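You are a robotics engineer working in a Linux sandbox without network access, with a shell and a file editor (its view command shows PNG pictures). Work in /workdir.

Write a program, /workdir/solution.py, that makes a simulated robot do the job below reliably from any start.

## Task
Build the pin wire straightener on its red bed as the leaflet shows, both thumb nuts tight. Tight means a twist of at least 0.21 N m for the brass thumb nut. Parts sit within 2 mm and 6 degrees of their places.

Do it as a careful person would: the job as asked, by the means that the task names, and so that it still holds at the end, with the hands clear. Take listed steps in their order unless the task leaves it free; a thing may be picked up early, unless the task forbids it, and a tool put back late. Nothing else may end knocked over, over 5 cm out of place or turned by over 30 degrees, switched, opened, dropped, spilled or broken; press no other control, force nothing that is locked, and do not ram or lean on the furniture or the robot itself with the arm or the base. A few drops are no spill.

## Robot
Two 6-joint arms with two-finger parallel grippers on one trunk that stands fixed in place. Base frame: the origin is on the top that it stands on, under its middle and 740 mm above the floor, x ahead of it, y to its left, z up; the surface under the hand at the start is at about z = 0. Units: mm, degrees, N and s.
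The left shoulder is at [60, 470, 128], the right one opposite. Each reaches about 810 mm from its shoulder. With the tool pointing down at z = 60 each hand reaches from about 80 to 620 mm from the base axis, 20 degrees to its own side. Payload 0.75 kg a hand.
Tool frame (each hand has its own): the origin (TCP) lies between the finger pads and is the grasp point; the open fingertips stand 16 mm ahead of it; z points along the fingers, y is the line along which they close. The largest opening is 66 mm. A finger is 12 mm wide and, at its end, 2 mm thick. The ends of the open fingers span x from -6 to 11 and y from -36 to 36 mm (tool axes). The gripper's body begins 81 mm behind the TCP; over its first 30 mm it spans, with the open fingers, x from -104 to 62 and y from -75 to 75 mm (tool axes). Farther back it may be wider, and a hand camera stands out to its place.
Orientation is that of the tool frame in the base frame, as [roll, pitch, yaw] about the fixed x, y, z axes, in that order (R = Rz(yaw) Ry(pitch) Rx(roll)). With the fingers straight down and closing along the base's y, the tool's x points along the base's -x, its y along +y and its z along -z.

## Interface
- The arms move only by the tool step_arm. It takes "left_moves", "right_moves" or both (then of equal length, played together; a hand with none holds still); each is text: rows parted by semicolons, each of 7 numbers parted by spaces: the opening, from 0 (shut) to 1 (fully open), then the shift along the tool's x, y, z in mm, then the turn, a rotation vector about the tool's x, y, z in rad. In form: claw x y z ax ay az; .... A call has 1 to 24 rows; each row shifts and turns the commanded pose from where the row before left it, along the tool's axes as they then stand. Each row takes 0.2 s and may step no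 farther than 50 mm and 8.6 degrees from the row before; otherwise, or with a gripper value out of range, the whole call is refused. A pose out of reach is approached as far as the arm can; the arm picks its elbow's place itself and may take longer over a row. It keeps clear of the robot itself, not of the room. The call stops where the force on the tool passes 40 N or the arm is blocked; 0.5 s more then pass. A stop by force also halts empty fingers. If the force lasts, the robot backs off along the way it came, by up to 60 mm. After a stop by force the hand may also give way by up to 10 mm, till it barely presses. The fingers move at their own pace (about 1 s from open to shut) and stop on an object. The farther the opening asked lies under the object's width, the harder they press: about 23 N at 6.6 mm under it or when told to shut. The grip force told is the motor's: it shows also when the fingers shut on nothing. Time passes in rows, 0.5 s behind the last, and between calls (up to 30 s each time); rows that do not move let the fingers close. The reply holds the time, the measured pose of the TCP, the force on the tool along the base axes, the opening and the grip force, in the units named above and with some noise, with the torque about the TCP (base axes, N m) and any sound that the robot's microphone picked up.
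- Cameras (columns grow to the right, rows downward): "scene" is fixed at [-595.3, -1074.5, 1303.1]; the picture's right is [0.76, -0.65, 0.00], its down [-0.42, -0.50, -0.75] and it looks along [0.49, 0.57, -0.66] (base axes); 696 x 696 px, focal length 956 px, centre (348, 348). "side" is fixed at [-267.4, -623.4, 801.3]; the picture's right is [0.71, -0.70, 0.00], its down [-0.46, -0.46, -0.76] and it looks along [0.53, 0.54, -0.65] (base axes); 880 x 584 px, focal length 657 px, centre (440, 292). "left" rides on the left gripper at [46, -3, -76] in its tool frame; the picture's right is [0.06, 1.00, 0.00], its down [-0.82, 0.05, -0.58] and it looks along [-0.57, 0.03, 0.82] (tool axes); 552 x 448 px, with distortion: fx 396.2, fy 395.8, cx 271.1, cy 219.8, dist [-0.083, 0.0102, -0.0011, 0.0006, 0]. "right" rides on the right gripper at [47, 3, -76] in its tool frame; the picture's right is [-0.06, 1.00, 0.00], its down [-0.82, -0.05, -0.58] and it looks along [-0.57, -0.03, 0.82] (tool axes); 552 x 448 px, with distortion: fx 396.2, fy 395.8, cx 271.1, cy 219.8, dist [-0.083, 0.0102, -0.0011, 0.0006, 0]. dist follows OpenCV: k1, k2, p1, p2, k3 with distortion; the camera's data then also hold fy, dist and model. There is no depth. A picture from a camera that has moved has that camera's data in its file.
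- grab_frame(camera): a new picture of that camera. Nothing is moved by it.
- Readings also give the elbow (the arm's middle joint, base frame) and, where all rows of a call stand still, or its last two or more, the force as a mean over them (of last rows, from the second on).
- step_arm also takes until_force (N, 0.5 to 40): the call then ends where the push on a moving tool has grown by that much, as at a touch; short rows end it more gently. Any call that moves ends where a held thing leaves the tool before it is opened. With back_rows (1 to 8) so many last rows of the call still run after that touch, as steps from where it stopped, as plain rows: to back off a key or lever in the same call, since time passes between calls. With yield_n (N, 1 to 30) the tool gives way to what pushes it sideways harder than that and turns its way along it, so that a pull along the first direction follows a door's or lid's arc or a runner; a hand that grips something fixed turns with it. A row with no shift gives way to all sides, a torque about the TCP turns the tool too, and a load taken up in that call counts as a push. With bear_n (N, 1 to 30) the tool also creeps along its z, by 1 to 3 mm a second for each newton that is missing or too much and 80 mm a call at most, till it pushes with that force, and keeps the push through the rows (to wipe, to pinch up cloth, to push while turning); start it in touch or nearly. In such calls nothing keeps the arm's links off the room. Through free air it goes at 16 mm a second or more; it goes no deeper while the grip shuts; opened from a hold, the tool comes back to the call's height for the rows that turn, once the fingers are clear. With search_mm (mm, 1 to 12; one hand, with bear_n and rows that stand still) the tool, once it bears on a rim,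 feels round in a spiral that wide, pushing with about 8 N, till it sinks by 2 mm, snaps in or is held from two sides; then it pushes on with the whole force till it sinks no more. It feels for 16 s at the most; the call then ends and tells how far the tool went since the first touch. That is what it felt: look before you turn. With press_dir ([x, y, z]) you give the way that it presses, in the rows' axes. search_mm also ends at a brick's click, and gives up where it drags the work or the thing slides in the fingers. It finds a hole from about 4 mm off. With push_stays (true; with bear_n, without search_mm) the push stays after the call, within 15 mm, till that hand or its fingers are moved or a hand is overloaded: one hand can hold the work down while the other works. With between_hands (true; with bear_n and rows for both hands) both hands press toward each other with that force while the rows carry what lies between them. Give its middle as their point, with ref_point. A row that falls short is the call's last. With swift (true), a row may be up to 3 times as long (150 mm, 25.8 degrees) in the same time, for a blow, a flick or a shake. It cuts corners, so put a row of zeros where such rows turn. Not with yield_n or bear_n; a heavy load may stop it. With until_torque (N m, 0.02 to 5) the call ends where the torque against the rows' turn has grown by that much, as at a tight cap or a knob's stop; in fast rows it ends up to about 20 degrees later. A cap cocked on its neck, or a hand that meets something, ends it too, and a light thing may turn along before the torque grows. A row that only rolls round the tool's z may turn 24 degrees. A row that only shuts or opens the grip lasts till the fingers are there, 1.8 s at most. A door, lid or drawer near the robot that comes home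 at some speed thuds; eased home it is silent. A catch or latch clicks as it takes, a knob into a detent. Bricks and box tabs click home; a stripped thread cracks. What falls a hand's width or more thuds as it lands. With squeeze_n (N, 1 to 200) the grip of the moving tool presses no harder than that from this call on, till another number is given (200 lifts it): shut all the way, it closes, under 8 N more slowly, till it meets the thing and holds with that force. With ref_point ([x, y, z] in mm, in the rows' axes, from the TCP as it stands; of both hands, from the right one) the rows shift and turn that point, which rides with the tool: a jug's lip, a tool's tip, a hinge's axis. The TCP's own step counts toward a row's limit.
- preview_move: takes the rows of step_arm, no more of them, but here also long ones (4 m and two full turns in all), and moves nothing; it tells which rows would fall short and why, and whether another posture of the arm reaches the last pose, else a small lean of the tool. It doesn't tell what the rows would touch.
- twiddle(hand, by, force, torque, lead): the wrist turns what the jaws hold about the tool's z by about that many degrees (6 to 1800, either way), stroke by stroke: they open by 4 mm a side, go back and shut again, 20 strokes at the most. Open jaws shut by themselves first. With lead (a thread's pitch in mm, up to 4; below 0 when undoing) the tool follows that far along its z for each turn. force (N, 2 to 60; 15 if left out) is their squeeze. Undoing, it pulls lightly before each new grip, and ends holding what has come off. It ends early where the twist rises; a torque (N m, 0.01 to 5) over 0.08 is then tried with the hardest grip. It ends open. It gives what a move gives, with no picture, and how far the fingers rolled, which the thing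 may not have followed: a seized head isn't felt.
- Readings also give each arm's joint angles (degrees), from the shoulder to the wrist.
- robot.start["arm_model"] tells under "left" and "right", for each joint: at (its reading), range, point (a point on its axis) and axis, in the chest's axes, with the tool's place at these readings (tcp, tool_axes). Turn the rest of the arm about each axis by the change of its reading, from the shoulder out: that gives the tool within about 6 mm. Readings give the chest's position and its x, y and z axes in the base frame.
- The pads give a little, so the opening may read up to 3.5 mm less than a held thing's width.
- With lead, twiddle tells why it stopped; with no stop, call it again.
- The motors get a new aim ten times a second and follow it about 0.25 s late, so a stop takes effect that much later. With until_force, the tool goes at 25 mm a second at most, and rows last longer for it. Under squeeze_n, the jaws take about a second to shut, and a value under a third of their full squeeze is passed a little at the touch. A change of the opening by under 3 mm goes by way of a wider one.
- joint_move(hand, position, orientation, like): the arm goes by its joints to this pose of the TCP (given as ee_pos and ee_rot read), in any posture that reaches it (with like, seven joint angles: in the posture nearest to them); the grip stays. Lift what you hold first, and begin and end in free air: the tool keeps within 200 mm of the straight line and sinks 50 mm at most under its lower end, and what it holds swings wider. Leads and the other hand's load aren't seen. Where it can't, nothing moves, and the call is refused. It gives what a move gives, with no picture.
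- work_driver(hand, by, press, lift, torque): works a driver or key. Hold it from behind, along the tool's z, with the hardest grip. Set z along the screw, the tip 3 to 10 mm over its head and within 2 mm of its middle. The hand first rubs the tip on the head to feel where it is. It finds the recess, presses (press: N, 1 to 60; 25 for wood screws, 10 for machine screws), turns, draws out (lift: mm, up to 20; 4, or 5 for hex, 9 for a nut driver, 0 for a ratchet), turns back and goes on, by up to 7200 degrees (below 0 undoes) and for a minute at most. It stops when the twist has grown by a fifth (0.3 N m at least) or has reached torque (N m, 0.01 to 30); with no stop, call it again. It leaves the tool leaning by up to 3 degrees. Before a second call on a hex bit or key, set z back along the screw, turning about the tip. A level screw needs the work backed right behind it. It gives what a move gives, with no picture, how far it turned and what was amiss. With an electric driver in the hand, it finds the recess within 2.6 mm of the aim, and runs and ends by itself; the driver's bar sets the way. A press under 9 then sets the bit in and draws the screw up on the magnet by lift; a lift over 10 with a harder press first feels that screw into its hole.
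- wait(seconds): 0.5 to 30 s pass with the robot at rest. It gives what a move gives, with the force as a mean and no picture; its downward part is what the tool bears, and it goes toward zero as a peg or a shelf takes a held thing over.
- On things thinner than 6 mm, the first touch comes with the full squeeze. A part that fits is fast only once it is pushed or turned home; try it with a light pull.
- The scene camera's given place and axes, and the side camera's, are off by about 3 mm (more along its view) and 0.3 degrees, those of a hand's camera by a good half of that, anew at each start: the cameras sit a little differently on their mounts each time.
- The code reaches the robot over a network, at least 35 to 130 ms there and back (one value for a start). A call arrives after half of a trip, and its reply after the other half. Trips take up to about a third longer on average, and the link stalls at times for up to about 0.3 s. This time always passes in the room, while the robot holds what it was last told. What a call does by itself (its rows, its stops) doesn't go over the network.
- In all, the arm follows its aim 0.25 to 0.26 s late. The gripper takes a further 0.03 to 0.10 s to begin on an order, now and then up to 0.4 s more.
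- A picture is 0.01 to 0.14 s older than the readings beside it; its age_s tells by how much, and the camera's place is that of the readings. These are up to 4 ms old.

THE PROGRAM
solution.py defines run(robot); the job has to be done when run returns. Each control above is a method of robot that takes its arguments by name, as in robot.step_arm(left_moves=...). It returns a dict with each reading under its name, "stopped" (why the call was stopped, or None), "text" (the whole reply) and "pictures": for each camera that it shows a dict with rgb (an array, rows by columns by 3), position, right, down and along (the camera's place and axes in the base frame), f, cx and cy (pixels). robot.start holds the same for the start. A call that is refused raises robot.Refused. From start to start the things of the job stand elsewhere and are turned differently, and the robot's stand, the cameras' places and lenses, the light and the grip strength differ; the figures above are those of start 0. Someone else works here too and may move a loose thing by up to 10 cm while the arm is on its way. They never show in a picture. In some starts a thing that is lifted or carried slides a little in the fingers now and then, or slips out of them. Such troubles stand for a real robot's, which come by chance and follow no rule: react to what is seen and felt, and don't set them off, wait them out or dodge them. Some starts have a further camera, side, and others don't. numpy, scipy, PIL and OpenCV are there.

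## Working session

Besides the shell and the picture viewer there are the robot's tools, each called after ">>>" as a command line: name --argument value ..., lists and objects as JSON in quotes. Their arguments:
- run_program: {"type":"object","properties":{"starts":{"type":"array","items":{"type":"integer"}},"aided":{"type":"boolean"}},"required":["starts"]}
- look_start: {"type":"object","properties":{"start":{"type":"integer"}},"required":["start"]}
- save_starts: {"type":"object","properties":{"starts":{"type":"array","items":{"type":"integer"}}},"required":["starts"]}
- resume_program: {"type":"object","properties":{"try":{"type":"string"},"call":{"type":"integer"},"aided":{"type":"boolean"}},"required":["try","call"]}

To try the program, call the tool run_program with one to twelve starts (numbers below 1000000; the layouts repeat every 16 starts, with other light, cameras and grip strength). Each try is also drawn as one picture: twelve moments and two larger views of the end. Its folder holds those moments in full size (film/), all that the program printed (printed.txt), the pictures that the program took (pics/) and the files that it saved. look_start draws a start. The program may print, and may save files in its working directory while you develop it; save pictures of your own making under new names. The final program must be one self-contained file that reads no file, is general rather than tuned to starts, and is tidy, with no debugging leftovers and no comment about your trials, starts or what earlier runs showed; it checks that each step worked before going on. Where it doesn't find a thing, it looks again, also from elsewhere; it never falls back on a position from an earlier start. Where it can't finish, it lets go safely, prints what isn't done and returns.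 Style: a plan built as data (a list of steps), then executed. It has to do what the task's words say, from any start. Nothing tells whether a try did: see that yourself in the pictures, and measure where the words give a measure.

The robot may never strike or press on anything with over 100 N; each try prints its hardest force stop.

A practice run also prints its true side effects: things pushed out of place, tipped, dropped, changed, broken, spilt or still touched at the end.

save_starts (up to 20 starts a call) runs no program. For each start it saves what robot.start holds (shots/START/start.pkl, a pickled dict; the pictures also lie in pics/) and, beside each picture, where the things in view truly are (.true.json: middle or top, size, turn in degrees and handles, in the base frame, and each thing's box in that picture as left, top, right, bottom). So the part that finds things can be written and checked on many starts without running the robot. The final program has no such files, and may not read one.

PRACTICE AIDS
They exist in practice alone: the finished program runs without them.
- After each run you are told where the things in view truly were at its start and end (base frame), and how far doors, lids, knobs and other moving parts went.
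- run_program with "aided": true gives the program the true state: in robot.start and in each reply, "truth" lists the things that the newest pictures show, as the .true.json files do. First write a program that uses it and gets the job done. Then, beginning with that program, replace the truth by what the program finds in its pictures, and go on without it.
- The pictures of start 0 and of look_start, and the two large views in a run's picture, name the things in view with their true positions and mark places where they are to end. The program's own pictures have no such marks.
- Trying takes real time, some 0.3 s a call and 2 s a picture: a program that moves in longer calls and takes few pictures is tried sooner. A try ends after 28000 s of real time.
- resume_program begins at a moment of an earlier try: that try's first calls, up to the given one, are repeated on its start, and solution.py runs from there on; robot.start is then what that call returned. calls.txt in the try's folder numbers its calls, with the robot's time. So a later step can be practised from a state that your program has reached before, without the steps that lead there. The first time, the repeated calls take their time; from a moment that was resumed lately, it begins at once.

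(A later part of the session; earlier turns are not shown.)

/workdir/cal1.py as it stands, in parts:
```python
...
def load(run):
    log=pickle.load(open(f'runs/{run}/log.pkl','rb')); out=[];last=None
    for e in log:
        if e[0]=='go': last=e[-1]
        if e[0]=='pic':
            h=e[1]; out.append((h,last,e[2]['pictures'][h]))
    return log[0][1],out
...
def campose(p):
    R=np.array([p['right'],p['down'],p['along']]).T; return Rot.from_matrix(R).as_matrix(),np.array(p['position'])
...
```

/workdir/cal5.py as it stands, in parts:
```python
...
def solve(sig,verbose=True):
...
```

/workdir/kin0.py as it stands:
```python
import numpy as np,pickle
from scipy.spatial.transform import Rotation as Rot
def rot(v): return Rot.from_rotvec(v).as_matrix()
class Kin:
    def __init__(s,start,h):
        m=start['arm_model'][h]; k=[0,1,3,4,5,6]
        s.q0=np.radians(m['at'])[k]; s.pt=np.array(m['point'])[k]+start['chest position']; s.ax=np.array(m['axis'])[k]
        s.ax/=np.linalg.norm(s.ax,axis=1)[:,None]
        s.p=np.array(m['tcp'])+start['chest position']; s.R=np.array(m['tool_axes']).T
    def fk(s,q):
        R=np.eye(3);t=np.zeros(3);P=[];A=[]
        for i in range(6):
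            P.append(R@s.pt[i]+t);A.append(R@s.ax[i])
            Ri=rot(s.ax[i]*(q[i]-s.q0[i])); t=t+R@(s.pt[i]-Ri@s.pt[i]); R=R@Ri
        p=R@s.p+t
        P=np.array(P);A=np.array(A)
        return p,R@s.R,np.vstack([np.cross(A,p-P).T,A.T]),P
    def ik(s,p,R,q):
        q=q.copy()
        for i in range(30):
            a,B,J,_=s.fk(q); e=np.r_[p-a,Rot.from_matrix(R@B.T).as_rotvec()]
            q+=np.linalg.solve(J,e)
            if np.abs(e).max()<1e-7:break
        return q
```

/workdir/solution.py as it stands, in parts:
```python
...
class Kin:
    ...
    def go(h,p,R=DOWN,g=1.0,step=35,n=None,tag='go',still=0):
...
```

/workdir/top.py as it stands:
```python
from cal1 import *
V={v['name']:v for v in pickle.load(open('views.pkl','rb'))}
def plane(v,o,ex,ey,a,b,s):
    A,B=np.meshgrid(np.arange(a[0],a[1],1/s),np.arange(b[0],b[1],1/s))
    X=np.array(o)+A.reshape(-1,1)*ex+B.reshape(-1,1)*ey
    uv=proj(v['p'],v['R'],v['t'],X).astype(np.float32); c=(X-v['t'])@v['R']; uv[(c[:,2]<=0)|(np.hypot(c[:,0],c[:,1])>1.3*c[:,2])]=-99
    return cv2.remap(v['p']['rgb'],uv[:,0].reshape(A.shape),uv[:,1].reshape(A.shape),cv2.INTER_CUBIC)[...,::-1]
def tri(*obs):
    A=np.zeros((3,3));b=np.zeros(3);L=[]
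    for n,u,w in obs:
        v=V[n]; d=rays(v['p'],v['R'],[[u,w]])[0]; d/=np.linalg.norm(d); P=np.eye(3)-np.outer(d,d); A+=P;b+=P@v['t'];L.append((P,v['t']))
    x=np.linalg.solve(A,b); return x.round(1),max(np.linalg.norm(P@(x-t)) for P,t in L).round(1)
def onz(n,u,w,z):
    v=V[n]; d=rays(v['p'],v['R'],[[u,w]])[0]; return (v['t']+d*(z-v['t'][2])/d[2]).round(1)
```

View /workdir/v/m.png

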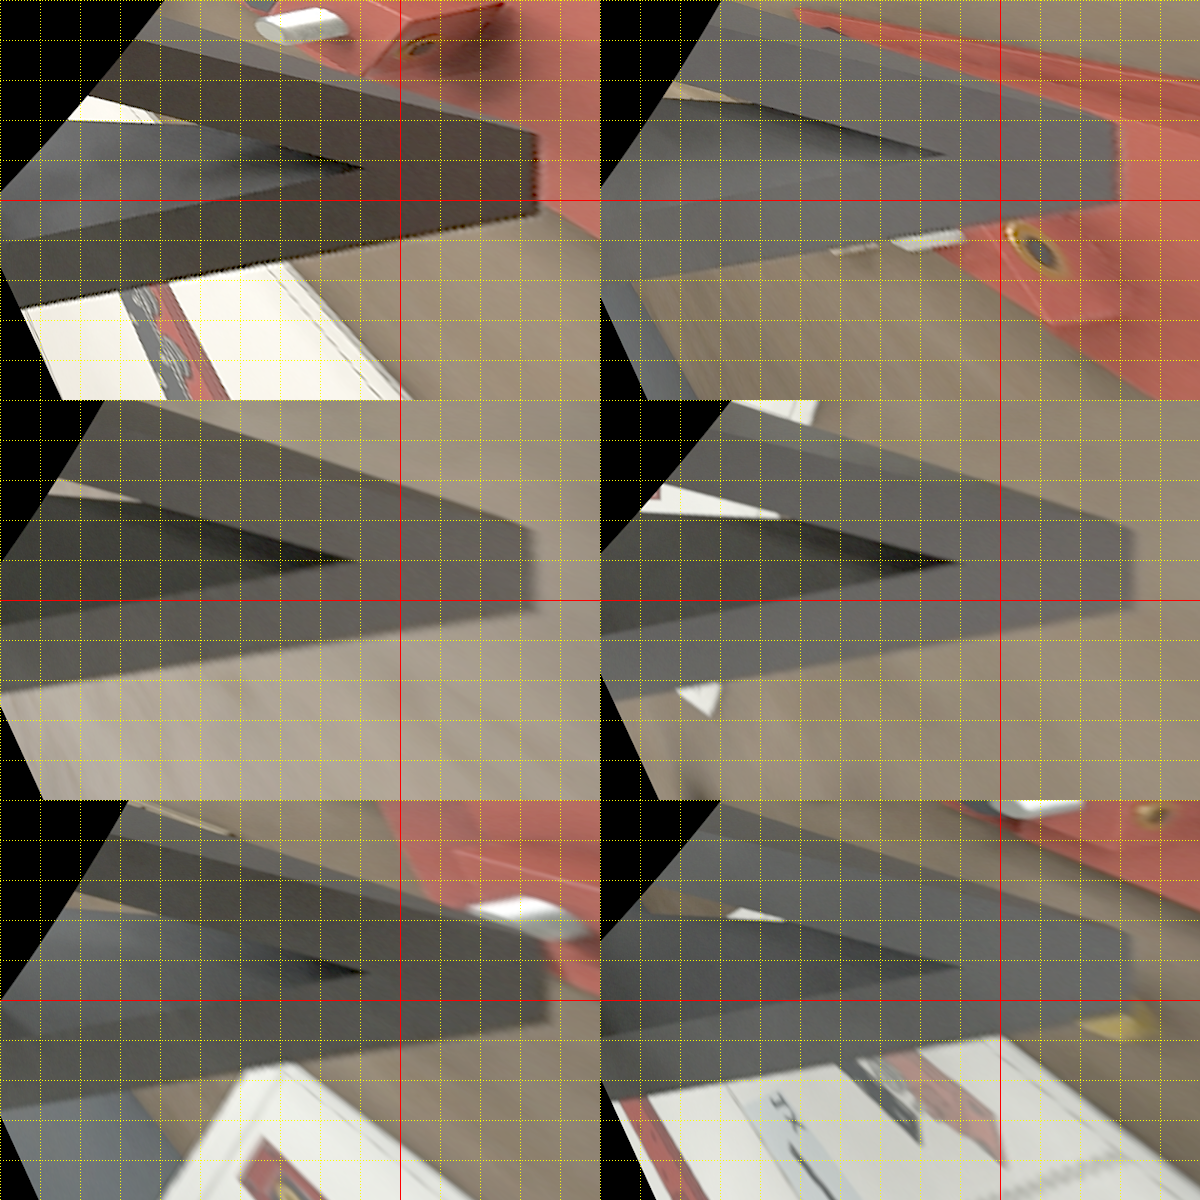

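View /workdir/v/m2.png

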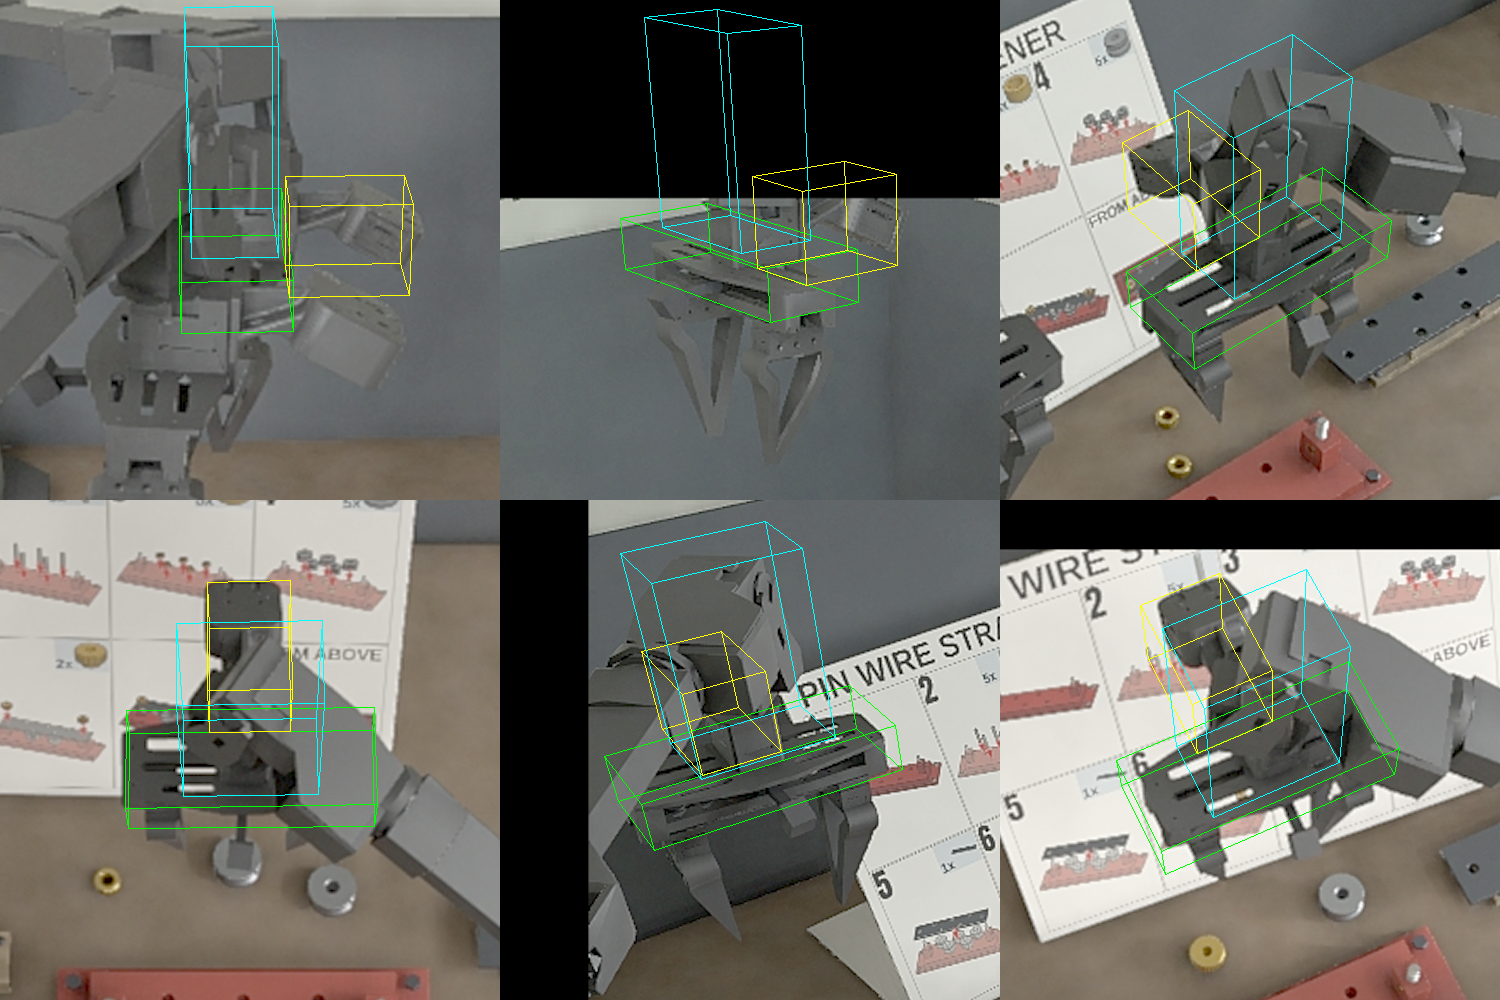

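```bash
cd /workdir
python3 -c "
from top import *
def S(s,c='scene'):
    p=pickle.load(open(f'shots/{s}/start.pkl','rb'))['pictures'][c]; R,t=campose(p); V[f'{s}{c}']=dict(p=p,R=R,t=t); return f'{s}{c}'
print('corner0',onz(S(0),300,185,0),onz(S(0),0,315,0),'corner1',onz(S(1),995-696,158,0),'c4',onz(S(4),305,72,0))
print('pole',tri((S(0),84,222),(S(0,'side'),8,92)),tri((S(0),208,418),(S(0,'side'),262,380)),onz(S(0),214,462,0),onz(S(0),186,450,10))
print('leaf top',tri((S(0),402,173),(S(0,'side'),471,93)),tri((S(0),548,268),(S(0,'side'),660,179)),'foot',onz(S(0),344,297,0))
print('leaf4',onz(S(4),372,218,0),onz(S(4),534,379,0),onz(S(4),620,325,0),'leaf2',onz(S(2),347,983-696,0),onz(S(2),571,1099-696,0),'leaf1',onz(S(1),1070-696,315,0),onz(S(1),1254-696,460,0),'leaf13',onz(S(13),1107-696,250,0),onz(S(13),1258-696,428,0),'leaf14',onz(S(14),417,1008-696,0),onz(S(14),467,1201-696,0))
print('kit',onz(S(0),527,588,25),onz(S(0),548,609,25),onz(S(0),573,620,25),onz(S(0),525,540,10))
print('base',onz(S(0),478,625,10),onz(S(0),440,657,10),onz(S(0),163,290,10))
"

```

```text
corner0 [689.9 633.3   0. ] [-132.2  634.1    0. ] corner1 [669.8 567.7   0. ] c4 [751.  654.4   0. ]
pole (array([-153.8,   10.8,  565.1]), np.float64(1.2)) (array([ 7. , 32.1, 57.5]), np.float64(0.1)) [-20.2 -17.8   0. ] [-47.1  31.8  10. ]
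leaf top (array([614. , 180. , 270.6]), np.float64(1.0)) (array([ 585. , -241.3,  275.6]), np.float64(0.1)) foot [475. 202.   0.]
leaf4 [544.8 228.6   0. ] [ 483.9 -194.7    0. ] [ 669.5 -222.7   -0. ] leaf2 [495.4 302.5   0. ] [ 508.8 -119.6    0. ] leaf1 [440.5  97.4   0. ] [ 416.3 -315.7    0. ] leaf13 [472.  384.1   0. ] [515.  -22.9   0. ] leaf14 [485.6 103.1   0. ] [ 488.9 -321.4    0. ]
kit [ 195.2 -579.1   25. ] [ 191.  -625.9   25. ] [ 205.2 -663.6   25. ] [ 273.4 -507.4   10. ]
base [  95.8 -569.7   10. ] [  12.5 -571.    10. ] [177.6 470.3  10. ]
```

```bash
mkdir -p /workdir/src /workdir/dev; cd /workdir; cat > src/10_core.py <<'EOF'
"""Build the pin wire straightener on its red bed.

The arms' readings are some millimetres and degrees off, so each arm is first calibrated
with its hand camera against the five holes of the bare bed.  Every part is then looked at
just before it is taken, measured again in the fingers, steered over its place by feedback
on the readings, and looked at once more when it has been let go.

Units are mm and degrees.  Poses are 4 x 4 matrices in the base frame.
"""
import itertools
from dataclasses import dataclass

import cv2
import numpy as np
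from scipy.optimize import least_squares
from scipy.spatial.transform import Rotation

# ---------------------------------------------------------------------------------------
# The kit.  Places are given in the bed's frame, whose origin is on the table under its middle.
# ---------------------------------------------------------------------------------------

HOLES = np.array([(17.5, -56), (-17.5, -28), (17.5, 0), (-17.5, 28), (17.5, 56)])
STUDS = np.array([(0.0, -98), (0.0, 98)])
HOLE_RADIUS, BED_TOP, POST_TOP, STUD_TOP = 5.1, 20.0, 49.0, 68.0
AXLE_RADIUS, AXLE_LENGTH, AXLE_TOP = 5.0, 52.0, 56.0
RACK_PITCH, RACK_TOP, RACK_AXLE_TOP = 42.0, 26.0, 60.0
PLATE_SIZE, PLATE_STAND_TOP = np.array([54.0, 228.0, 6.0]), 18.0
LEAFLET_WIDTH, LEAFLET_HEIGHT, LEAFLET_SETBACK, LEAFLET_DEPTH = 420.0, 273.0, 130.0, 195.0


@dataclass(frozen=True)
class Ring:
    """A kind of loose part with a bore."""
    name: str
    radius: float
    bore: float
    height: float
    brass: bool
    count: int


SPACER = Ring("spacer", 9.5, 5.5, 9.0, True, 5)
ROLLER = Ring("roller", 18.0, 5.5, 18.0, False, 5)
NUT = Ring("thumb nut", 15.0, 4.0, 12.0, True, 2)


class Trouble(Exception):
    """An attempt went wrong; the step may be tried again."""


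# ---------------------------------------------------------------------------------------
# Geometry
# ---------------------------------------------------------------------------------------

UP = np.array([0.0, 0.0, 1.0])


def turn(axis, degrees):
    """Pose(s) turned about one coordinate axis."""
    angle = np.radians(degrees)
    i = "xyz".index(axis)
    j, k = (i + 1) % 3, (i + 2) % 3
    pose = np.zeros(np.shape(angle) + (4, 4))
    pose[..., i, i] = pose[..., 3, 3] = 1
    pose[..., j, j] = pose[..., k, k] = np.cos(angle)
    pose[..., k, j], pose[..., j, k] = np.sin(angle), -np.sin(angle)
    return pose


def shift(offset):
    """Pose(s) shifted by an offset."""
    offset = np.asarray(offset, float)
    pose = np.tile(np.eye(4), offset.shape[:-1] + (1, 1))
    pose[..., :3, 3] = offset
    return pose


def nudge(offset, degrees):
    """A pose from an offset and a rotation vector."""
    pose = shift(offset)
    pose[:3, :3] = Rotation.from_rotvec(np.radians(degrees)).as_matrix()
    return pose


def flat_pose(x, y, yaw):
    return shift([x, y, 0]) @ turn("z", yaw)


def inverse(pose):
    return np.linalg.inv(pose)


def apply(pose, points):
    """Points carried by one pose, or by each of several."""
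    points = np.asarray(points, float)
    origin = pose[..., :3, 3] if points.ndim == 1 else pose[..., None, :3, 3]
    return points @ np.swapaxes(pose[..., :3, :3], -1, -2) + origin


def at_height(xy, z):
    xy = np.asarray(xy, float)[..., :2]
    return np.concatenate([xy, np.full(xy.shape[:-1] + (1,), float(z))], axis=-1)


def norm(vectors):
    return np.linalg.norm(vectors, axis=-1)


def angle_of(pose):
    """How far a pose is turned, in degrees."""
    cosine = (np.trace(pose[..., :3, :3], axis1=-2, axis2=-1) - 1) / 2
    return np.degrees(np.arccos(np.clip(cosine, -1, 1)))


def yaw_of(pose):
    return np.degrees(np.arctan2(pose[1, 0], pose[0, 0]))


def tool_pose(place, yaw, lean=0.0, point=(0, 0, 0)):
    """The tool pointing down, leaning towards the heading `yaw`, with its `point` at `place`."""
    attitude = turn("z", yaw) @ turn("y", 180 - np.asarray(lean, float))
    return shift(place) @ attitude @ shift(-np.asarray(point, float))


EOF
cat > src/20_arm.py <<'EOF'
# ---------------------------------------------------------------------------------------
# An arm
# ---------------------------------------------------------------------------------------

FULL_OPENING = 66.0
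JOINT_LOW = np.array([-170, -88, 14, -85, 12, -168])
JOINT_HIGH = np.array([170, 78, 162, 85, 122, 168])
# How far each joint rests from its aim after turning forward, and after turning back.
LAG_FORWARD = np.array([-0.15, -0.25, -0.55, -0.2, -0.25, -0.2])
LAG_BACK = np.array([0.15, 1.45, 0.6, 0.2, 0.25, 0.2])
# What calibration may find: joint offsets, camera shift and turn, base shift and tilt.
ERROR_SPREAD = np.array([1.0] * 3 + [3.0] * 3 + [1.5] * 3 + [0.15] * 3 + [5.0] * 3 + [0.4] * 2)


class Arm:
    """Kinematics, calibration and motion of one arm.

    Joint angles are those of the ideal linkage that gives the read pose.  The methods take and
    give true poses: the read ones corrected by the calibration in `errors`.
    """

    def __init__(self, robot, hand):
        self.robot, self.hand = robot, hand
        self.side = 1 if hand == "left" else -1
        model = robot.start["arm_model"][hand]
        points = np.array(model["point"])
        self.shoulder = points[1] + robot.start["chest position"]
        self.links = norm(np.diff([points[1], points[3], points[5], model["tcp"]], axis=0))
        self.errors = np.zeros(len(ERROR_SPREAD))
        self.opening = FULL_OPENING
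        self.held = None
        self.biases = [np.zeros(3)]
        self.lag = (LAG_FORWARD + LAG_BACK) / 2
        self.reply = robot.start
        picture = robot.start["pictures"][hand]
        self.mount = inverse(self._read_pose()) @ camera_pose(picture)
        self.mount[:3, 3] = 46.45, -2.8 * self.side, -76.1
        self.biases = [(camera_pose(picture) @ inverse(self.mount) - self._read_pose())[:3, 3]]
        self.q = self._solve(self._read_pose())

    # Kinematics

    def frames(self, q):
        """The ideal linkage's elbow, wrist and tool poses."""
        a, b, c, d, e, f = np.moveaxis(q, -1, 0)
        upper, fore, hand = (shift(UP * length) for length in self.links)
        elbow = shift(self.shoulder) @ turn("z", a) @ turn("y", b) @ upper
        wrist = elbow @ turn("y", c) @ fore
        return elbow, wrist, wrist @ turn("z", d) @ turn("y", e) @ turn("z", f) @ hand

    def _solve(self, pose):
        """The ideal linkage's joint angles, elbow up; NaN beyond its reach."""
        upper, fore, hand = self.links
        x, y, z = np.moveaxis(apply(pose, -UP * hand) - self.shoulder, -1, 0)
        with np.errstate(invalid="ignore"):
            c = np.arccos((x * x + y * y + z * z - upper ** 2 - fore ** 2) / (2 * upper * fore))
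        b = np.arctan2(np.hypot(x, y), z) - np.arctan2(fore * np.sin(c), upper + fore * np.cos(c))
        a, b, c = np.degrees([np.arctan2(y, x), b, c])
        w = turn("y", -b - c) @ turn("z", -a) @ pose
        wrist = np.degrees([np.arctan2(w[..., 1, 2], w[..., 0, 2]),
                            np.arctan2(np.hypot(w[..., 0, 2], w[..., 1, 2]), w[..., 2, 2]),
                            np.arctan2(w[..., 2, 1], -w[..., 2, 0])])
        return np.stack([a, b, c, *wrist], axis=-1)

    def _base(self, errors):
        return nudge(self.shoulder + errors[12:15], [*errors[15:], 0]) @ shift(-self.shoulder)

    def pose_at(self, q, errors=None):
        errors = self.errors if errors is None else errors
        return self._base(errors) @ self.frames(q + errors[:6])[2]

    def camera_in_tool(self, errors=None):
        errors = self.errors if errors is None else errors
        return shift(errors[6:9]) @ self.mount @ nudge([0, 0, 0], errors[9:12])

    def joints_for(self, pose):
        return self._solve(inverse(self._base(self.errors)) @ pose) - self.errors[:6]

    def reaches(self, pose):
        q = self.joints_for(pose)
        return np.all((q > JOINT_LOW) & (q < JOINT_HIGH), axis=-1)

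    def heading_to(self, place):
        offset = np.asarray(place)[:2] - self.shoulder[:2]
        return np.degrees(np.arctan2(offset[1], offset[0]))

    # Readings

    def _read_pose(self):
        pose = shift(self.reply[self.hand + "_ee_pos"] + np.mean(self.biases, axis=0))
        pose[:3, :3] = Rotation.from_euler("xyz", self.reply[self.hand + "_ee_rot"], degrees=True).as_matrix()
        return pose

    @property
    def pose(self):
        return self.pose_at(self.q)

    @property
    def width(self):
        return self.reply[self.hand + "_grip_width"]

    def take_reply(self, reply, aim=None):
        """Note the readings, and where in its play each joint now rests."""
        self.reply = reply
        before, self.q = self.q, self._solve(self._read_pose())
        aim = before - self.lag if aim is None else aim
        moved, asked = self.q - before, aim - (before - self.lag)
        lag = np.clip(self.q - aim, LAG_FORWARD, LAG_BACK)
        lag = np.where((moved > 0.2) & (asked > 0), LAG_FORWARD, lag)
        self.lag = np.where((moved < -0.2) & (asked < 0), LAG_BACK, lag)
        return reply

    def look(self):
        picture = self.robot.grab_frame(camera=self.hand)["pictures"][self.hand]
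        return View(picture, self, self._solve(camera_pose(picture) @ inverse(self.mount)), self.width)

    def learn_bias(self, view):
        """The position reading has a constant bias that the camera's data do not have."""
        self.biases.append(self.frames(view.q)[2][:3, 3] - self.reply[self.hand + "_ee_pos"])

    # Motion

    def _rows(self, aims):
        poses = self.frames(np.vstack([self.q - self.lag, aims]))[2]
        steps = inverse(poses[:-1]) @ poses[1:]
        turns = Rotation.from_matrix(steps[:, :3, :3]).as_rotvec()
        rows = np.column_stack([np.full(len(steps), self.opening / FULL_OPENING), steps[:, :3, 3], turns])
        return {self.hand + "_moves": ";".join(" ".join(f"{v:.5f}" for v in row) for row in rows)}

    def send(self, aims, **options):
        """Lead the aim through a list of joint angles."""
        aims = np.array(aims)
        if not np.isfinite(aims).all():
            raise Trouble("a pose is out of reach")
        for chunk in np.array_split(aims, -(-len(aims) // 24)):
            self.take_reply(self.robot.step_arm(**self._rows(chunk), **options), chunk[-1])
            if self.reply["stopped"]:
                break
        return self.reply

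    def rest(self, rows=1, **options):
        return self.send([self.q - self.lag] * rows, **options)

    def set_opening(self, opening, rows=1, **options):
        self.opening = float(np.clip(opening, 0, FULL_OPENING))
        return self.rest(rows, **options)

    def _aim_for(self, goal, heading):
        """The aim that brings the joints to `goal` when they arrive turning the way of `heading`."""
        edge = np.where(heading > 0, LAG_FORWARD, LAG_BACK)
        return goal - self.lag - (edge - self.lag) * np.clip(np.abs(heading) / 0.12, 0, 1)

    def follow(self, path, pace=40.0, **options):
        """Move along a dense path of joint angles that starts at the present ones, easing in and out."""
        poses = self.frames(path)[2]
        steps = inverse(poses[:-1]) @ poses[1:]
        effort = np.append(0, np.cumsum(np.maximum(norm(steps[:, :3, 3]) / pace, angle_of(steps) / 6.5) + 1e-9))
        count = int(np.ceil(effort[-1])) + (2 if effort[-1] > 0.5 else 0)
        speed = np.minimum(1, np.minimum(np.arange(1, count + 1), np.arange(count, 0, -1)) / 3)
        along = np.cumsum(speed) / speed.sum() * effort[-1]
        goals = np.column_stack([np.interp(along, effort, joint) for joint in path.T])
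        lead = self._aim_for(path[-1], path[-1] - path[int(0.7 * (len(path) - 1))]) - path[-1]
        blend = np.minimum(1, np.arange(1, count + 1) / min(count, 3))[:, None]
        return self.send(goals - self.lag * (1 - blend) + lead * blend, **options)

    def line_to(self, pose):
        """Joint angles along the straight line to a pose."""
        start, share = self.pose, np.linspace(0, 1, 12)[:, None]
        poses = shift(start[:3, 3] + share * (pose[:3, 3] - start[:3, 3]))
        spin = Rotation.from_matrix(pose[:3, :3] @ start[:3, :3].T).as_rotvec()
        poses[:, :3, :3] = Rotation.from_rotvec(share * spin).as_matrix() @ start[:3, :3]
        path = self.joints_for(poses)
        if not np.isfinite(path).all():
            raise Trouble("a pose is out of reach")
        return path

    def move(self, pose, pace=20.0, **options):
        return self.follow(self.line_to(pose), pace, **options)

    def lift(self, rise, pace=20.0):
        return self.move(shift(UP * rise) @ self.pose, pace)


EOF
cat > src/15_view.py <<'EOF'
# ---------------------------------------------------------------------------------------
# Pictures
# ---------------------------------------------------------------------------------------

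FINGER_TIP = 16.5


def camera_pose(picture):
    pose = shift(picture["position"])
    axes = np.column_stack([picture["right"], picture["down"], picture["along"]])
    pose[:3, :3] = Rotation.from_matrix(axes).as_matrix()
    return pose


def finger_points(opening, back):
    """Points on both fingers' outlines, at these distances behind their tips (tool frame)."""
    back = np.asarray(back, float)
    flare = np.minimum(back, 62)
    low, high, thick = -2.5 - 0.18 * flare, 9.5 + 0.3 * flare, 2.5 + 0.33 * flare
    points = [np.column_stack([low + across * (high - low), opening / 2 + deep * thick, FINGER_TIP - back])
              for across in np.linspace(0, 1, 4) for deep in (0, 1)]
    return np.array([np.vstack(points) * [1, sign, 1] for sign in (1, -1)])


class View:
    """A picture with its camera.  A hand camera's pose follows its arm's calibration."""

    def __init__(self, picture, arm=None, q=None, opening=None):
        self.picture, self.arm, self.q, self.opening = picture, arm, q, opening
        self.image = cv2.GaussianBlur(picture["rgb"], (0, 0), 0.6)
        self.focal = np.array([picture["f"], picture.get("fy", picture["f"])])
        self.centre = np.array([picture["cx"], picture["cy"]])
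        self.distortion = np.array(picture.get("dist", np.zeros(5)), float)
        self.clear = np.full(self.image.shape[:2], 255, np.uint8)
        self.update()

    def update(self):
        if self.arm is None:
            self.pose = camera_pose(self.picture)
            return
        self.tool = self.arm.pose_at(self.q)
        self.pose = self.tool @ self.arm.camera_in_tool()
        self.clear[:] = 255
        for finger in finger_points(self.opening, [0, 25, 50, 62]):
            local = apply(inverse(self.arm.camera_in_tool()), finger)
            outline = cv2.convexHull(self.pixels(local).astype(np.int32))
            cv2.fillConvexPoly(self.clear, outline, 0)
            cv2.polylines(self.clear, [outline], True, 0, 7)

    def pixels(self, local):
        """Pixels of points in the camera's frame."""
        xy = local[..., :2] / np.maximum(local[..., 2:], 1.0)
        x, y = np.moveaxis(xy, -1, 0)
        k1, k2, p1, p2, _ = self.distortion
        r2 = np.minimum(x * x + y * y, 2.0)
        skew = np.stack([2 * p1 * x * y + p2 * (r2 + 2 * x * x), p1 * (r2 + 2 * y * y) + 2 * p2 * x * y], axis=-1)
        return (xy * (1 + k1 * r2 + k2 * r2 * r2)[..., None] + np.clip(skew, -0.01, 0.01)) * self.focal + self.centre

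    def project(self, points):
        return self.pixels((points - self.pose[:3, 3]) @ self.pose[:3, :3])

    def on_level(self, pixels, z):
        """Where the rays of pixels meet the height z."""
        flat = (np.reshape(pixels, (-1, 1, 2)) - self.centre) / self.focal
        flat = cv2.undistortPoints(flat, np.eye(3), self.distortion).reshape(-1, 2)
        rays = at_height(flat, 1) @ self.pose[:3, :3].T
        return self.pose[:3, 3] + rays * ((z - self.pose[2, 3]) / np.minimum(rays[:, 2:], -1e-3))

    def sample(self, pixels):
        """Colours at pixels, and whether each is in the picture and clear of the fingers."""
        grid = np.asarray(pixels, np.float32)
        shape = grid.shape[:-1]
        grid = np.clip(grid.reshape(shape[0], -1, 2), -9, 9999)
        colours = cv2.remap(self.image.astype(np.float32), grid, None, cv2.INTER_LINEAR)
        seen = cv2.remap(self.clear, grid, None, cv2.INTER_LINEAR) == 255
        return colours.reshape(shape + (3,)), seen.reshape(shape)

    def colours(self, points):
        return self.sample(self.project(points))


def is_red(colours):
    red, green, blue = np.moveaxis(colours.astype(np.float32), -1, 0)
    return (red > 1.75 * green) & (red > 1.75 * blue) & (red > 35)


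def circle(radius, z=0.0, count=48):
    """An outline: points on a level circle, and a second point just beyond each."""
    angles = np.linspace(0, 2 * np.pi, count, endpoint=False) + np.array([[0], [0.01]])
    return np.stack([radius * np.cos(angles), radius * np.sin(angles), np.full_like(angles, z)], axis=-1)


def find_edges(view, outline, reach):
    """The strongest edge within `reach` pixels across each point of an outline."""
    pixels, beyond = view.project(outline)
    normals = (beyond - pixels)[:, ::-1] * [1, -1]
    normals /= norm(normals)[:, None] + 1e-12
    offsets = np.arange(-reach - 1, reach + 1.01, 0.5)
    colours, seen = view.sample(pixels[:, None] + offsets[:, None] * normals[:, None])
    slope = norm(colours[:, 2:] - colours[:, :-2])
    peak, rows = slope[:, 1:-1].argmax(axis=1) + 1, np.arange(len(pixels))
    before, top, after = (slope[rows, peak + i] for i in (-1, 0, 1))
    offset = offsets[peak + 1] + 0.25 * (before - after) / np.minimum(before - 2 * top + after, -1e-6)
    seen = seen.all(axis=1)
    return pixels + offset[:, None] * normals, normals, seen & (top > 3) & (top >= np.maximum(before, after)), seen


def fit_outline(views, outline_at, guess, spread, reaches=(5, 3, 2)):
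    """Fit the parameters of an outline to the edges in some views.

    Gives the parameters and the share of the visible outline that lies on an edge.
    """
    guess = best = np.array(guess, float)
    for reach in reaches:
        edges = [find_edges(view, outline_at(best), reach) for view in views]

        def misses(values):
            points = outline_at(values)[0]
            return np.concatenate([((view.project(points) - pixels) * normals).sum(axis=1)[found]
                                   for view, (pixels, normals, found, _) in zip(views, edges)])

        for _ in range(3):
            miss = misses(best)
            slopes = np.column_stack([(misses(best + step) - miss) / 1e-3 for step in np.diag(spread) * 1e-3])
            weights = 1 / (1 + (miss / (0.25 * reach)) ** 2) ** 2
            hessian = (slopes.T * weights) @ slopes + np.eye(len(best))
            best = best - spread * np.linalg.solve(hessian, slopes.T @ (weights * miss) + (best - guess) / spread)
    visible = sum(seen.sum() for *_, seen in edges)
    return best, (np.abs(misses(best)) < 0.9).sum() / max(visible, 0.4 * len(edges[0][3]))


EOF
cat > src/30_calib.py <<'EOF'
# ---------------------------------------------------------------------------------------
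# Finding the bed, and calibrating the arms on it
# ---------------------------------------------------------------------------------------

def bed_candidates(views):
    """Middles of red patches that could be the bed, the likeliest first."""
    found = []
    for view in views:
        count, labels = cv2.connectedComponents((is_red(view.image) & (view.clear > 0)).astype(np.uint8))
        for label in np.flatnonzero(np.bincount(labels.ravel())[1:] > 300) + 1:
            outline = max(cv2.findContours((labels == label).astype(np.uint8), cv2.RETR_EXTERNAL,
                                           cv2.CHAIN_APPROX_NONE)[0], key=len)
            points = view.on_level(outline, BED_TOP - 4)[:, :2].astype(np.float32)
            middle, sides, _ = cv2.minAreaRect(points)
            misfit = abs(max(sides) - 290) + 2 * abs(min(sides) - 110)
            if 60 < middle[0] < 600 and abs(middle[1]) < 600:
                found.append((misfit, middle))
    return [np.array(middle) for _, middle in sorted(found)]


def find_holes(view):
    """The pixels of the bed's five holes in the order of HOLES, or None."""
    red = view.image[..., 0]
    around = cv2.morphologyEx(red, cv2.MORPH_CLOSE, np.ones((41, 41), np.uint8))
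    dark = (red < 0.72 * around).astype(np.uint8)
    paint, spots = is_red(view.image), []
    for outline in cv2.findContours(dark, cv2.RETR_LIST, cv2.CHAIN_APPROX_NONE)[0]:
        if not 25 < cv2.contourArea(outline) < 1200:
            continue
        middle = outline[:, 0].mean(axis=0)
        rim = np.clip(middle + 1.6 * (outline[:, 0] - middle), 0, np.array(red.shape[::-1]) - 1).astype(int)
        if paint[rim[:, 1], rim[:, 0]].mean() < 0.9:
            continue
        (x, y, radius), support = fit_outline([view], lambda v: circle(v[2], BED_TOP) + [v[0], v[1], 0],
                                              [*view.on_level(middle, BED_TOP)[0, :2], HOLE_RADIUS], [3, 3, 1], (3, 2))
        if support > 0.8 and abs(radius - HOLE_RADIUS) < 1.1:
            spots.append(complex(x, y))
    spots, pattern = np.array(spots), HOLES @ [1, 1j]
    for first, last in itertools.permutations(spots, 2):
        scale = (last - first) / (pattern[-1] - pattern[0])
        gaps = np.abs(first + scale * (pattern - pattern[0]) - spots[:, None])
        if abs(abs(scale) - 1) < 0.2 and gaps.min(axis=0).max() < 6:
            matched = spots[gaps.argmin(axis=0)]
            return view.project(at_height(np.column_stack([matched.real, matched.imag]), BED_TOP))
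    return None


def calibrate(arms, sightings, bed):
    """Fit the arms' errors and the bed's place (x, y, yaw) to (view, hole pixels) pairs."""
    size = len(ERROR_SPREAD)

    def misses(values):
        holes = apply(flat_pose(*values[:3]), at_height(HOLES, BED_TOP))
        result = []
        for arm, scaled in zip(arms, values[3:].reshape(-1, size)):
            own = [(view, pixels) for view, pixels in sightings if view.arm is arm]
            if own:
                errors = scaled * ERROR_SPREAD
                cameras = arm.pose_at(np.array([view.q for view, _ in own]), errors) @ arm.camera_in_tool(errors)
                seen = own[0][0].pixels(apply(inverse(cameras), holes))
                result.append((seen - [pixels for _, pixels in own]).ravel() / 0.25)
        return np.concatenate(result + [values[3:]])

    values = np.concatenate([bed] + [arm.errors / ERROR_SPREAD for arm in arms])
    values = least_squares(misses, values, max_nfev=8).x
    fit = least_squares(misses, values, loss="soft_l1", f_scale=2, max_nfev=15)
    for arm, scaled in zip(arms, fit.x[3:].reshape(-1, size)):
        arm.errors = scaled * ERROR_SPREAD
    return fit.x[:3], 0.25 * np.median(np.abs(fit.fun[:10 * len(sightings)]))


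EOF
cat > dev/collect.py <<'EOF'
import pickle,time
def swing(arm,pose):
    q=arm.joints_for(pose); r=arm.follow(np.linspace(arm.q,q,30))
    if r['stopped']: print('stopped',r['stopped'])
def bed_look(arm,bed,dyaw,lean,dist):
    yaw=arm.heading_to(bed)+dyaw*arm.side
    for extra in range(0,200,15):
        for l in (lean,lean+8,lean+16):
            ray=np.array([-np.sin(np.radians(27)),0,np.cos(np.radians(27))])
            T=tool_pose(at_height(bed,BED_TOP),yaw,l,arm.mount[:3,3]+ray*(dist+extra))
            if arm.reaches(T) and T[2,3]>105 and arm.joints_for(T)[2]>24: return T
def run(robot):
    arms=[Arm(robot,h) for h in('left','right')]; log=[]; out=open('out.txt','w')
    def P(*a): print(*a,file=out,flush=True)
    np.set_printoptions(precision=2,suppress=True,linewidth=170)
    for a in arms: swing(a,tool_pose([270,450*a.side,300],0))
    fixed=[View(robot.grab_frame(camera=c)['pictures'][c]) for c in('scene','side') if c in robot.start['pictures']]
    c=bed_candidates(fixed); P('bed',c); bed=np.array([*c[0],0.]); S=[]; views=[]
    for a in arms:
        for x,y,z,yaw,lean in[(300,440,310,0,-10),(330,230,320,-10,-10),(200,230,300,-100,-12),(150,330,280,-140,0),(240,330,290,60,-10)]:
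            T=tool_pose([x,y*a.side,z],yaw*a.side,lean)
            if not a.reaches(T): P('unreach',x,y,a.joints_for(T)); continue
            swing(a,T); a.rest(); v=a.look(); views.append(v)
        n=0
        for dyaw,lean,dist in[(0,5,290),(45,-5,250),(60,10,200),(30,25,260),(0,20,210),(-35,25,280),(-45,5,230),(-25,-10,270),(-30,12,185),(10,-8,190),(25,5,350)]:
            T=bed_look(a,bed,dyaw,lean,dist)
            if T is None: P('none',dyaw,lean,dist); continue
            swing(a,T); a.rest(); v=a.look(); a.learn_bias(v); views.append(v); t=time.process_time(); px=find_holes(v)
            if px is not None:
                S.append((v,px)); n+=1
                if n in(1,3): bed,m=calibrate(arms,S,bed)
            P(a.hand,dyaw,lean,dist,px is not None,T[:3,3],a.pose[:3,3]-T[:3,3],round(time.process_time()-t,2))
        bed,m=calibrate(arms,S,bed); P(bed,m,a.errors)
        swing(a,tool_pose([270,450*a.side,300],0))
    pickle.dump(dict(bed=bed,errors=[a.errors for a in arms],fixed=[v.picture for v in fixed],views=[(v.arm.hand,v.picture,v.q,v.opening) for v in views]),open('data.pkl','wb'))
EOF
cat > build.sh <<'EOF'
#!/bin/bash
cd /workdir; cat src/*.py "$@" > solution.py; python3 -m py_compile solution.py; cp solution.py sol.py
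EOF
chmod +x build.sh; ./build.sh dev/collect.py; python3 -c "
from sol import *
import cal1
np.set_printoptions(precision=2,suppress=True,linewidth=170)
st,D=cal1.load('003_start9')
class R: start=st
arms=[Arm(R,h) for h in('left','right')]; S=[]
t=time.time()
for h,r,p in D:
    a=arms[h=='right']; v=View(p,a,a._solve(camera_pose(p)@inverse(a.mount)),66); px=find_holes(v)
    if px is not None: S.append((v,px))
print(len(S),time.time()-t)
t=time.time(); print(calibrate(arms,S,[330,0,0]),time.time()-t,arms[0].errors,arms[1].errors,sep='\n')
for i in range(16):
    st=pickle.load(open(f'shots/{i}/start.pkl','rb')); print(i,np.round(bed_candidates([View(st['pictures']['scene'])])[:2]).tolist(),end='; ')
for bed in([330,210],[330,-40],[280,10]):
  for a in arms: print(bed,a.hand,[None if (T:=bed_look(a,bed,*x)) is None else T[:3,3].round().astype(int).tolist() for x in[(0,5,290),(45,-5,250),(60,10,200),(30,25,260),(0,20,210),(-35,25,280),(-45,5,230),(-25,-10,270),(-30,12,185),(10,-8,190),(25,5,350)]])
for x,y,z,yaw,lean in[(300,440,310,0,-10),(330,230,320,-10,-10),(200,230,300,-100,-12),(150,330,280,-140,0),(240,330,290,60,-10)]: print(arms[0].joints_for(tool_pose([x,y,z],yaw,lean)))
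"

```

```text
57 4.136537313461304
(array([331.95,  13.59,   0.52]), np.float64(0.11739017493658821))
0.3926396369934082
[ 0.92 -0.41 -0.16 -1.38  1.   -1.24  0.2   0.36  0.05 -0.13 -0.06 -0.05 -0.2   2.4   0.64  0.07  0.38]
[-1.09 -0.47 -0.35  4.77 -0.86 -2.85  0.7  -0.5  -1.46  0.16  0.1   0.07  0.2  -2.4   0.08  0.25  0.65]
0 [[274.0, 9.0]]; 1 [[268.0, -52.0]]; 2 [[317.0, 50.0], [593.0, -22.0]]; 3 [[320.0, 32.0]]; 4 [[329.0, 16.0]]; 5 [[314.0, 108.0]]; 6 [[273.0, -48.0]]; 7 [[285.0, -39.0]]; 8 [[270.0, -33.0]]; 9 [[326.0, 3.0]]; 10 [[311.0, 60.0], [332.0, -165.0]]; 11 [[277.0, -35.0]]; 12 [[326.0, -40.0], [327.0, 96.0]]; 13 [[322.0, 206.0]]; 14 [[326.0, -47.0]]; 15 [[320.0, 2.0]]; [330, 210] left [[259, 282, 194], [276, 212, 172], [270, 196, 113], [204, 244, 131], [271, 270, 108], [305, 354, 143], [331, 279, 143], [316, 254, 195], [315, 273, 111], [310, 227, 118], [205, 256, 245]]
[330, 210] right [[279, 74, 160], None, None, [229, 127, 131], [294, 111, 128], [370, 53, 121], None, None, [349, 100, 107], None, [194, 78, 200]]
[330, -40] left [[285, 50, 194], [259, -15, 163], [269, -35, 113], [221, 32, 131], [293, 35, 108], [351, 105, 143], [353, 25, 143], [329, 30, 187], [335, 24, 111], [308, -7, 113], [226, 42, 245]]
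[330, -40] right [[279, -127, 194], [278, -55, 172], [269, -41, 113], [216, -104, 131], [288, -113, 108], [340, -186, 143], [348, -107, 143], [327, -86, 195], [330, -105, 111], [314, -61, 118], [220, -114, 245]]
[280, 10] left [[239, 102, 194], [230, 31, 172], [219, 18, 113], [174, 86, 131], [246, 87, 108], [307, 154, 143], [306, 74, 143], [282, 56, 195], [288, 74, 111], [267, 33, 118], [179, 96, 245]]
[280, 10] right [[241, -83, 194], [230, -11, 172], [219, 1, 113], [175, -68, 131], [248, -67, 108], [309, -133, 143], [307, -54, 143], [283, -36, 195], [289, -54, 111], [267, -13, 118], [181, -78, 245]]
[ -7.58  -2.61  78.79   0.09 112.93  -5.84]
[-40.29  21.42  48.69  -3.99 117.76 -30.38]
[-66.1    3.82  74.69   9.05 110.57  38.25]
[-59.08 -23.53 100.13   1.67 102.7   83.15]
[-30.7  -12.53  91.27  -8.69 100.33 -90.54]
```

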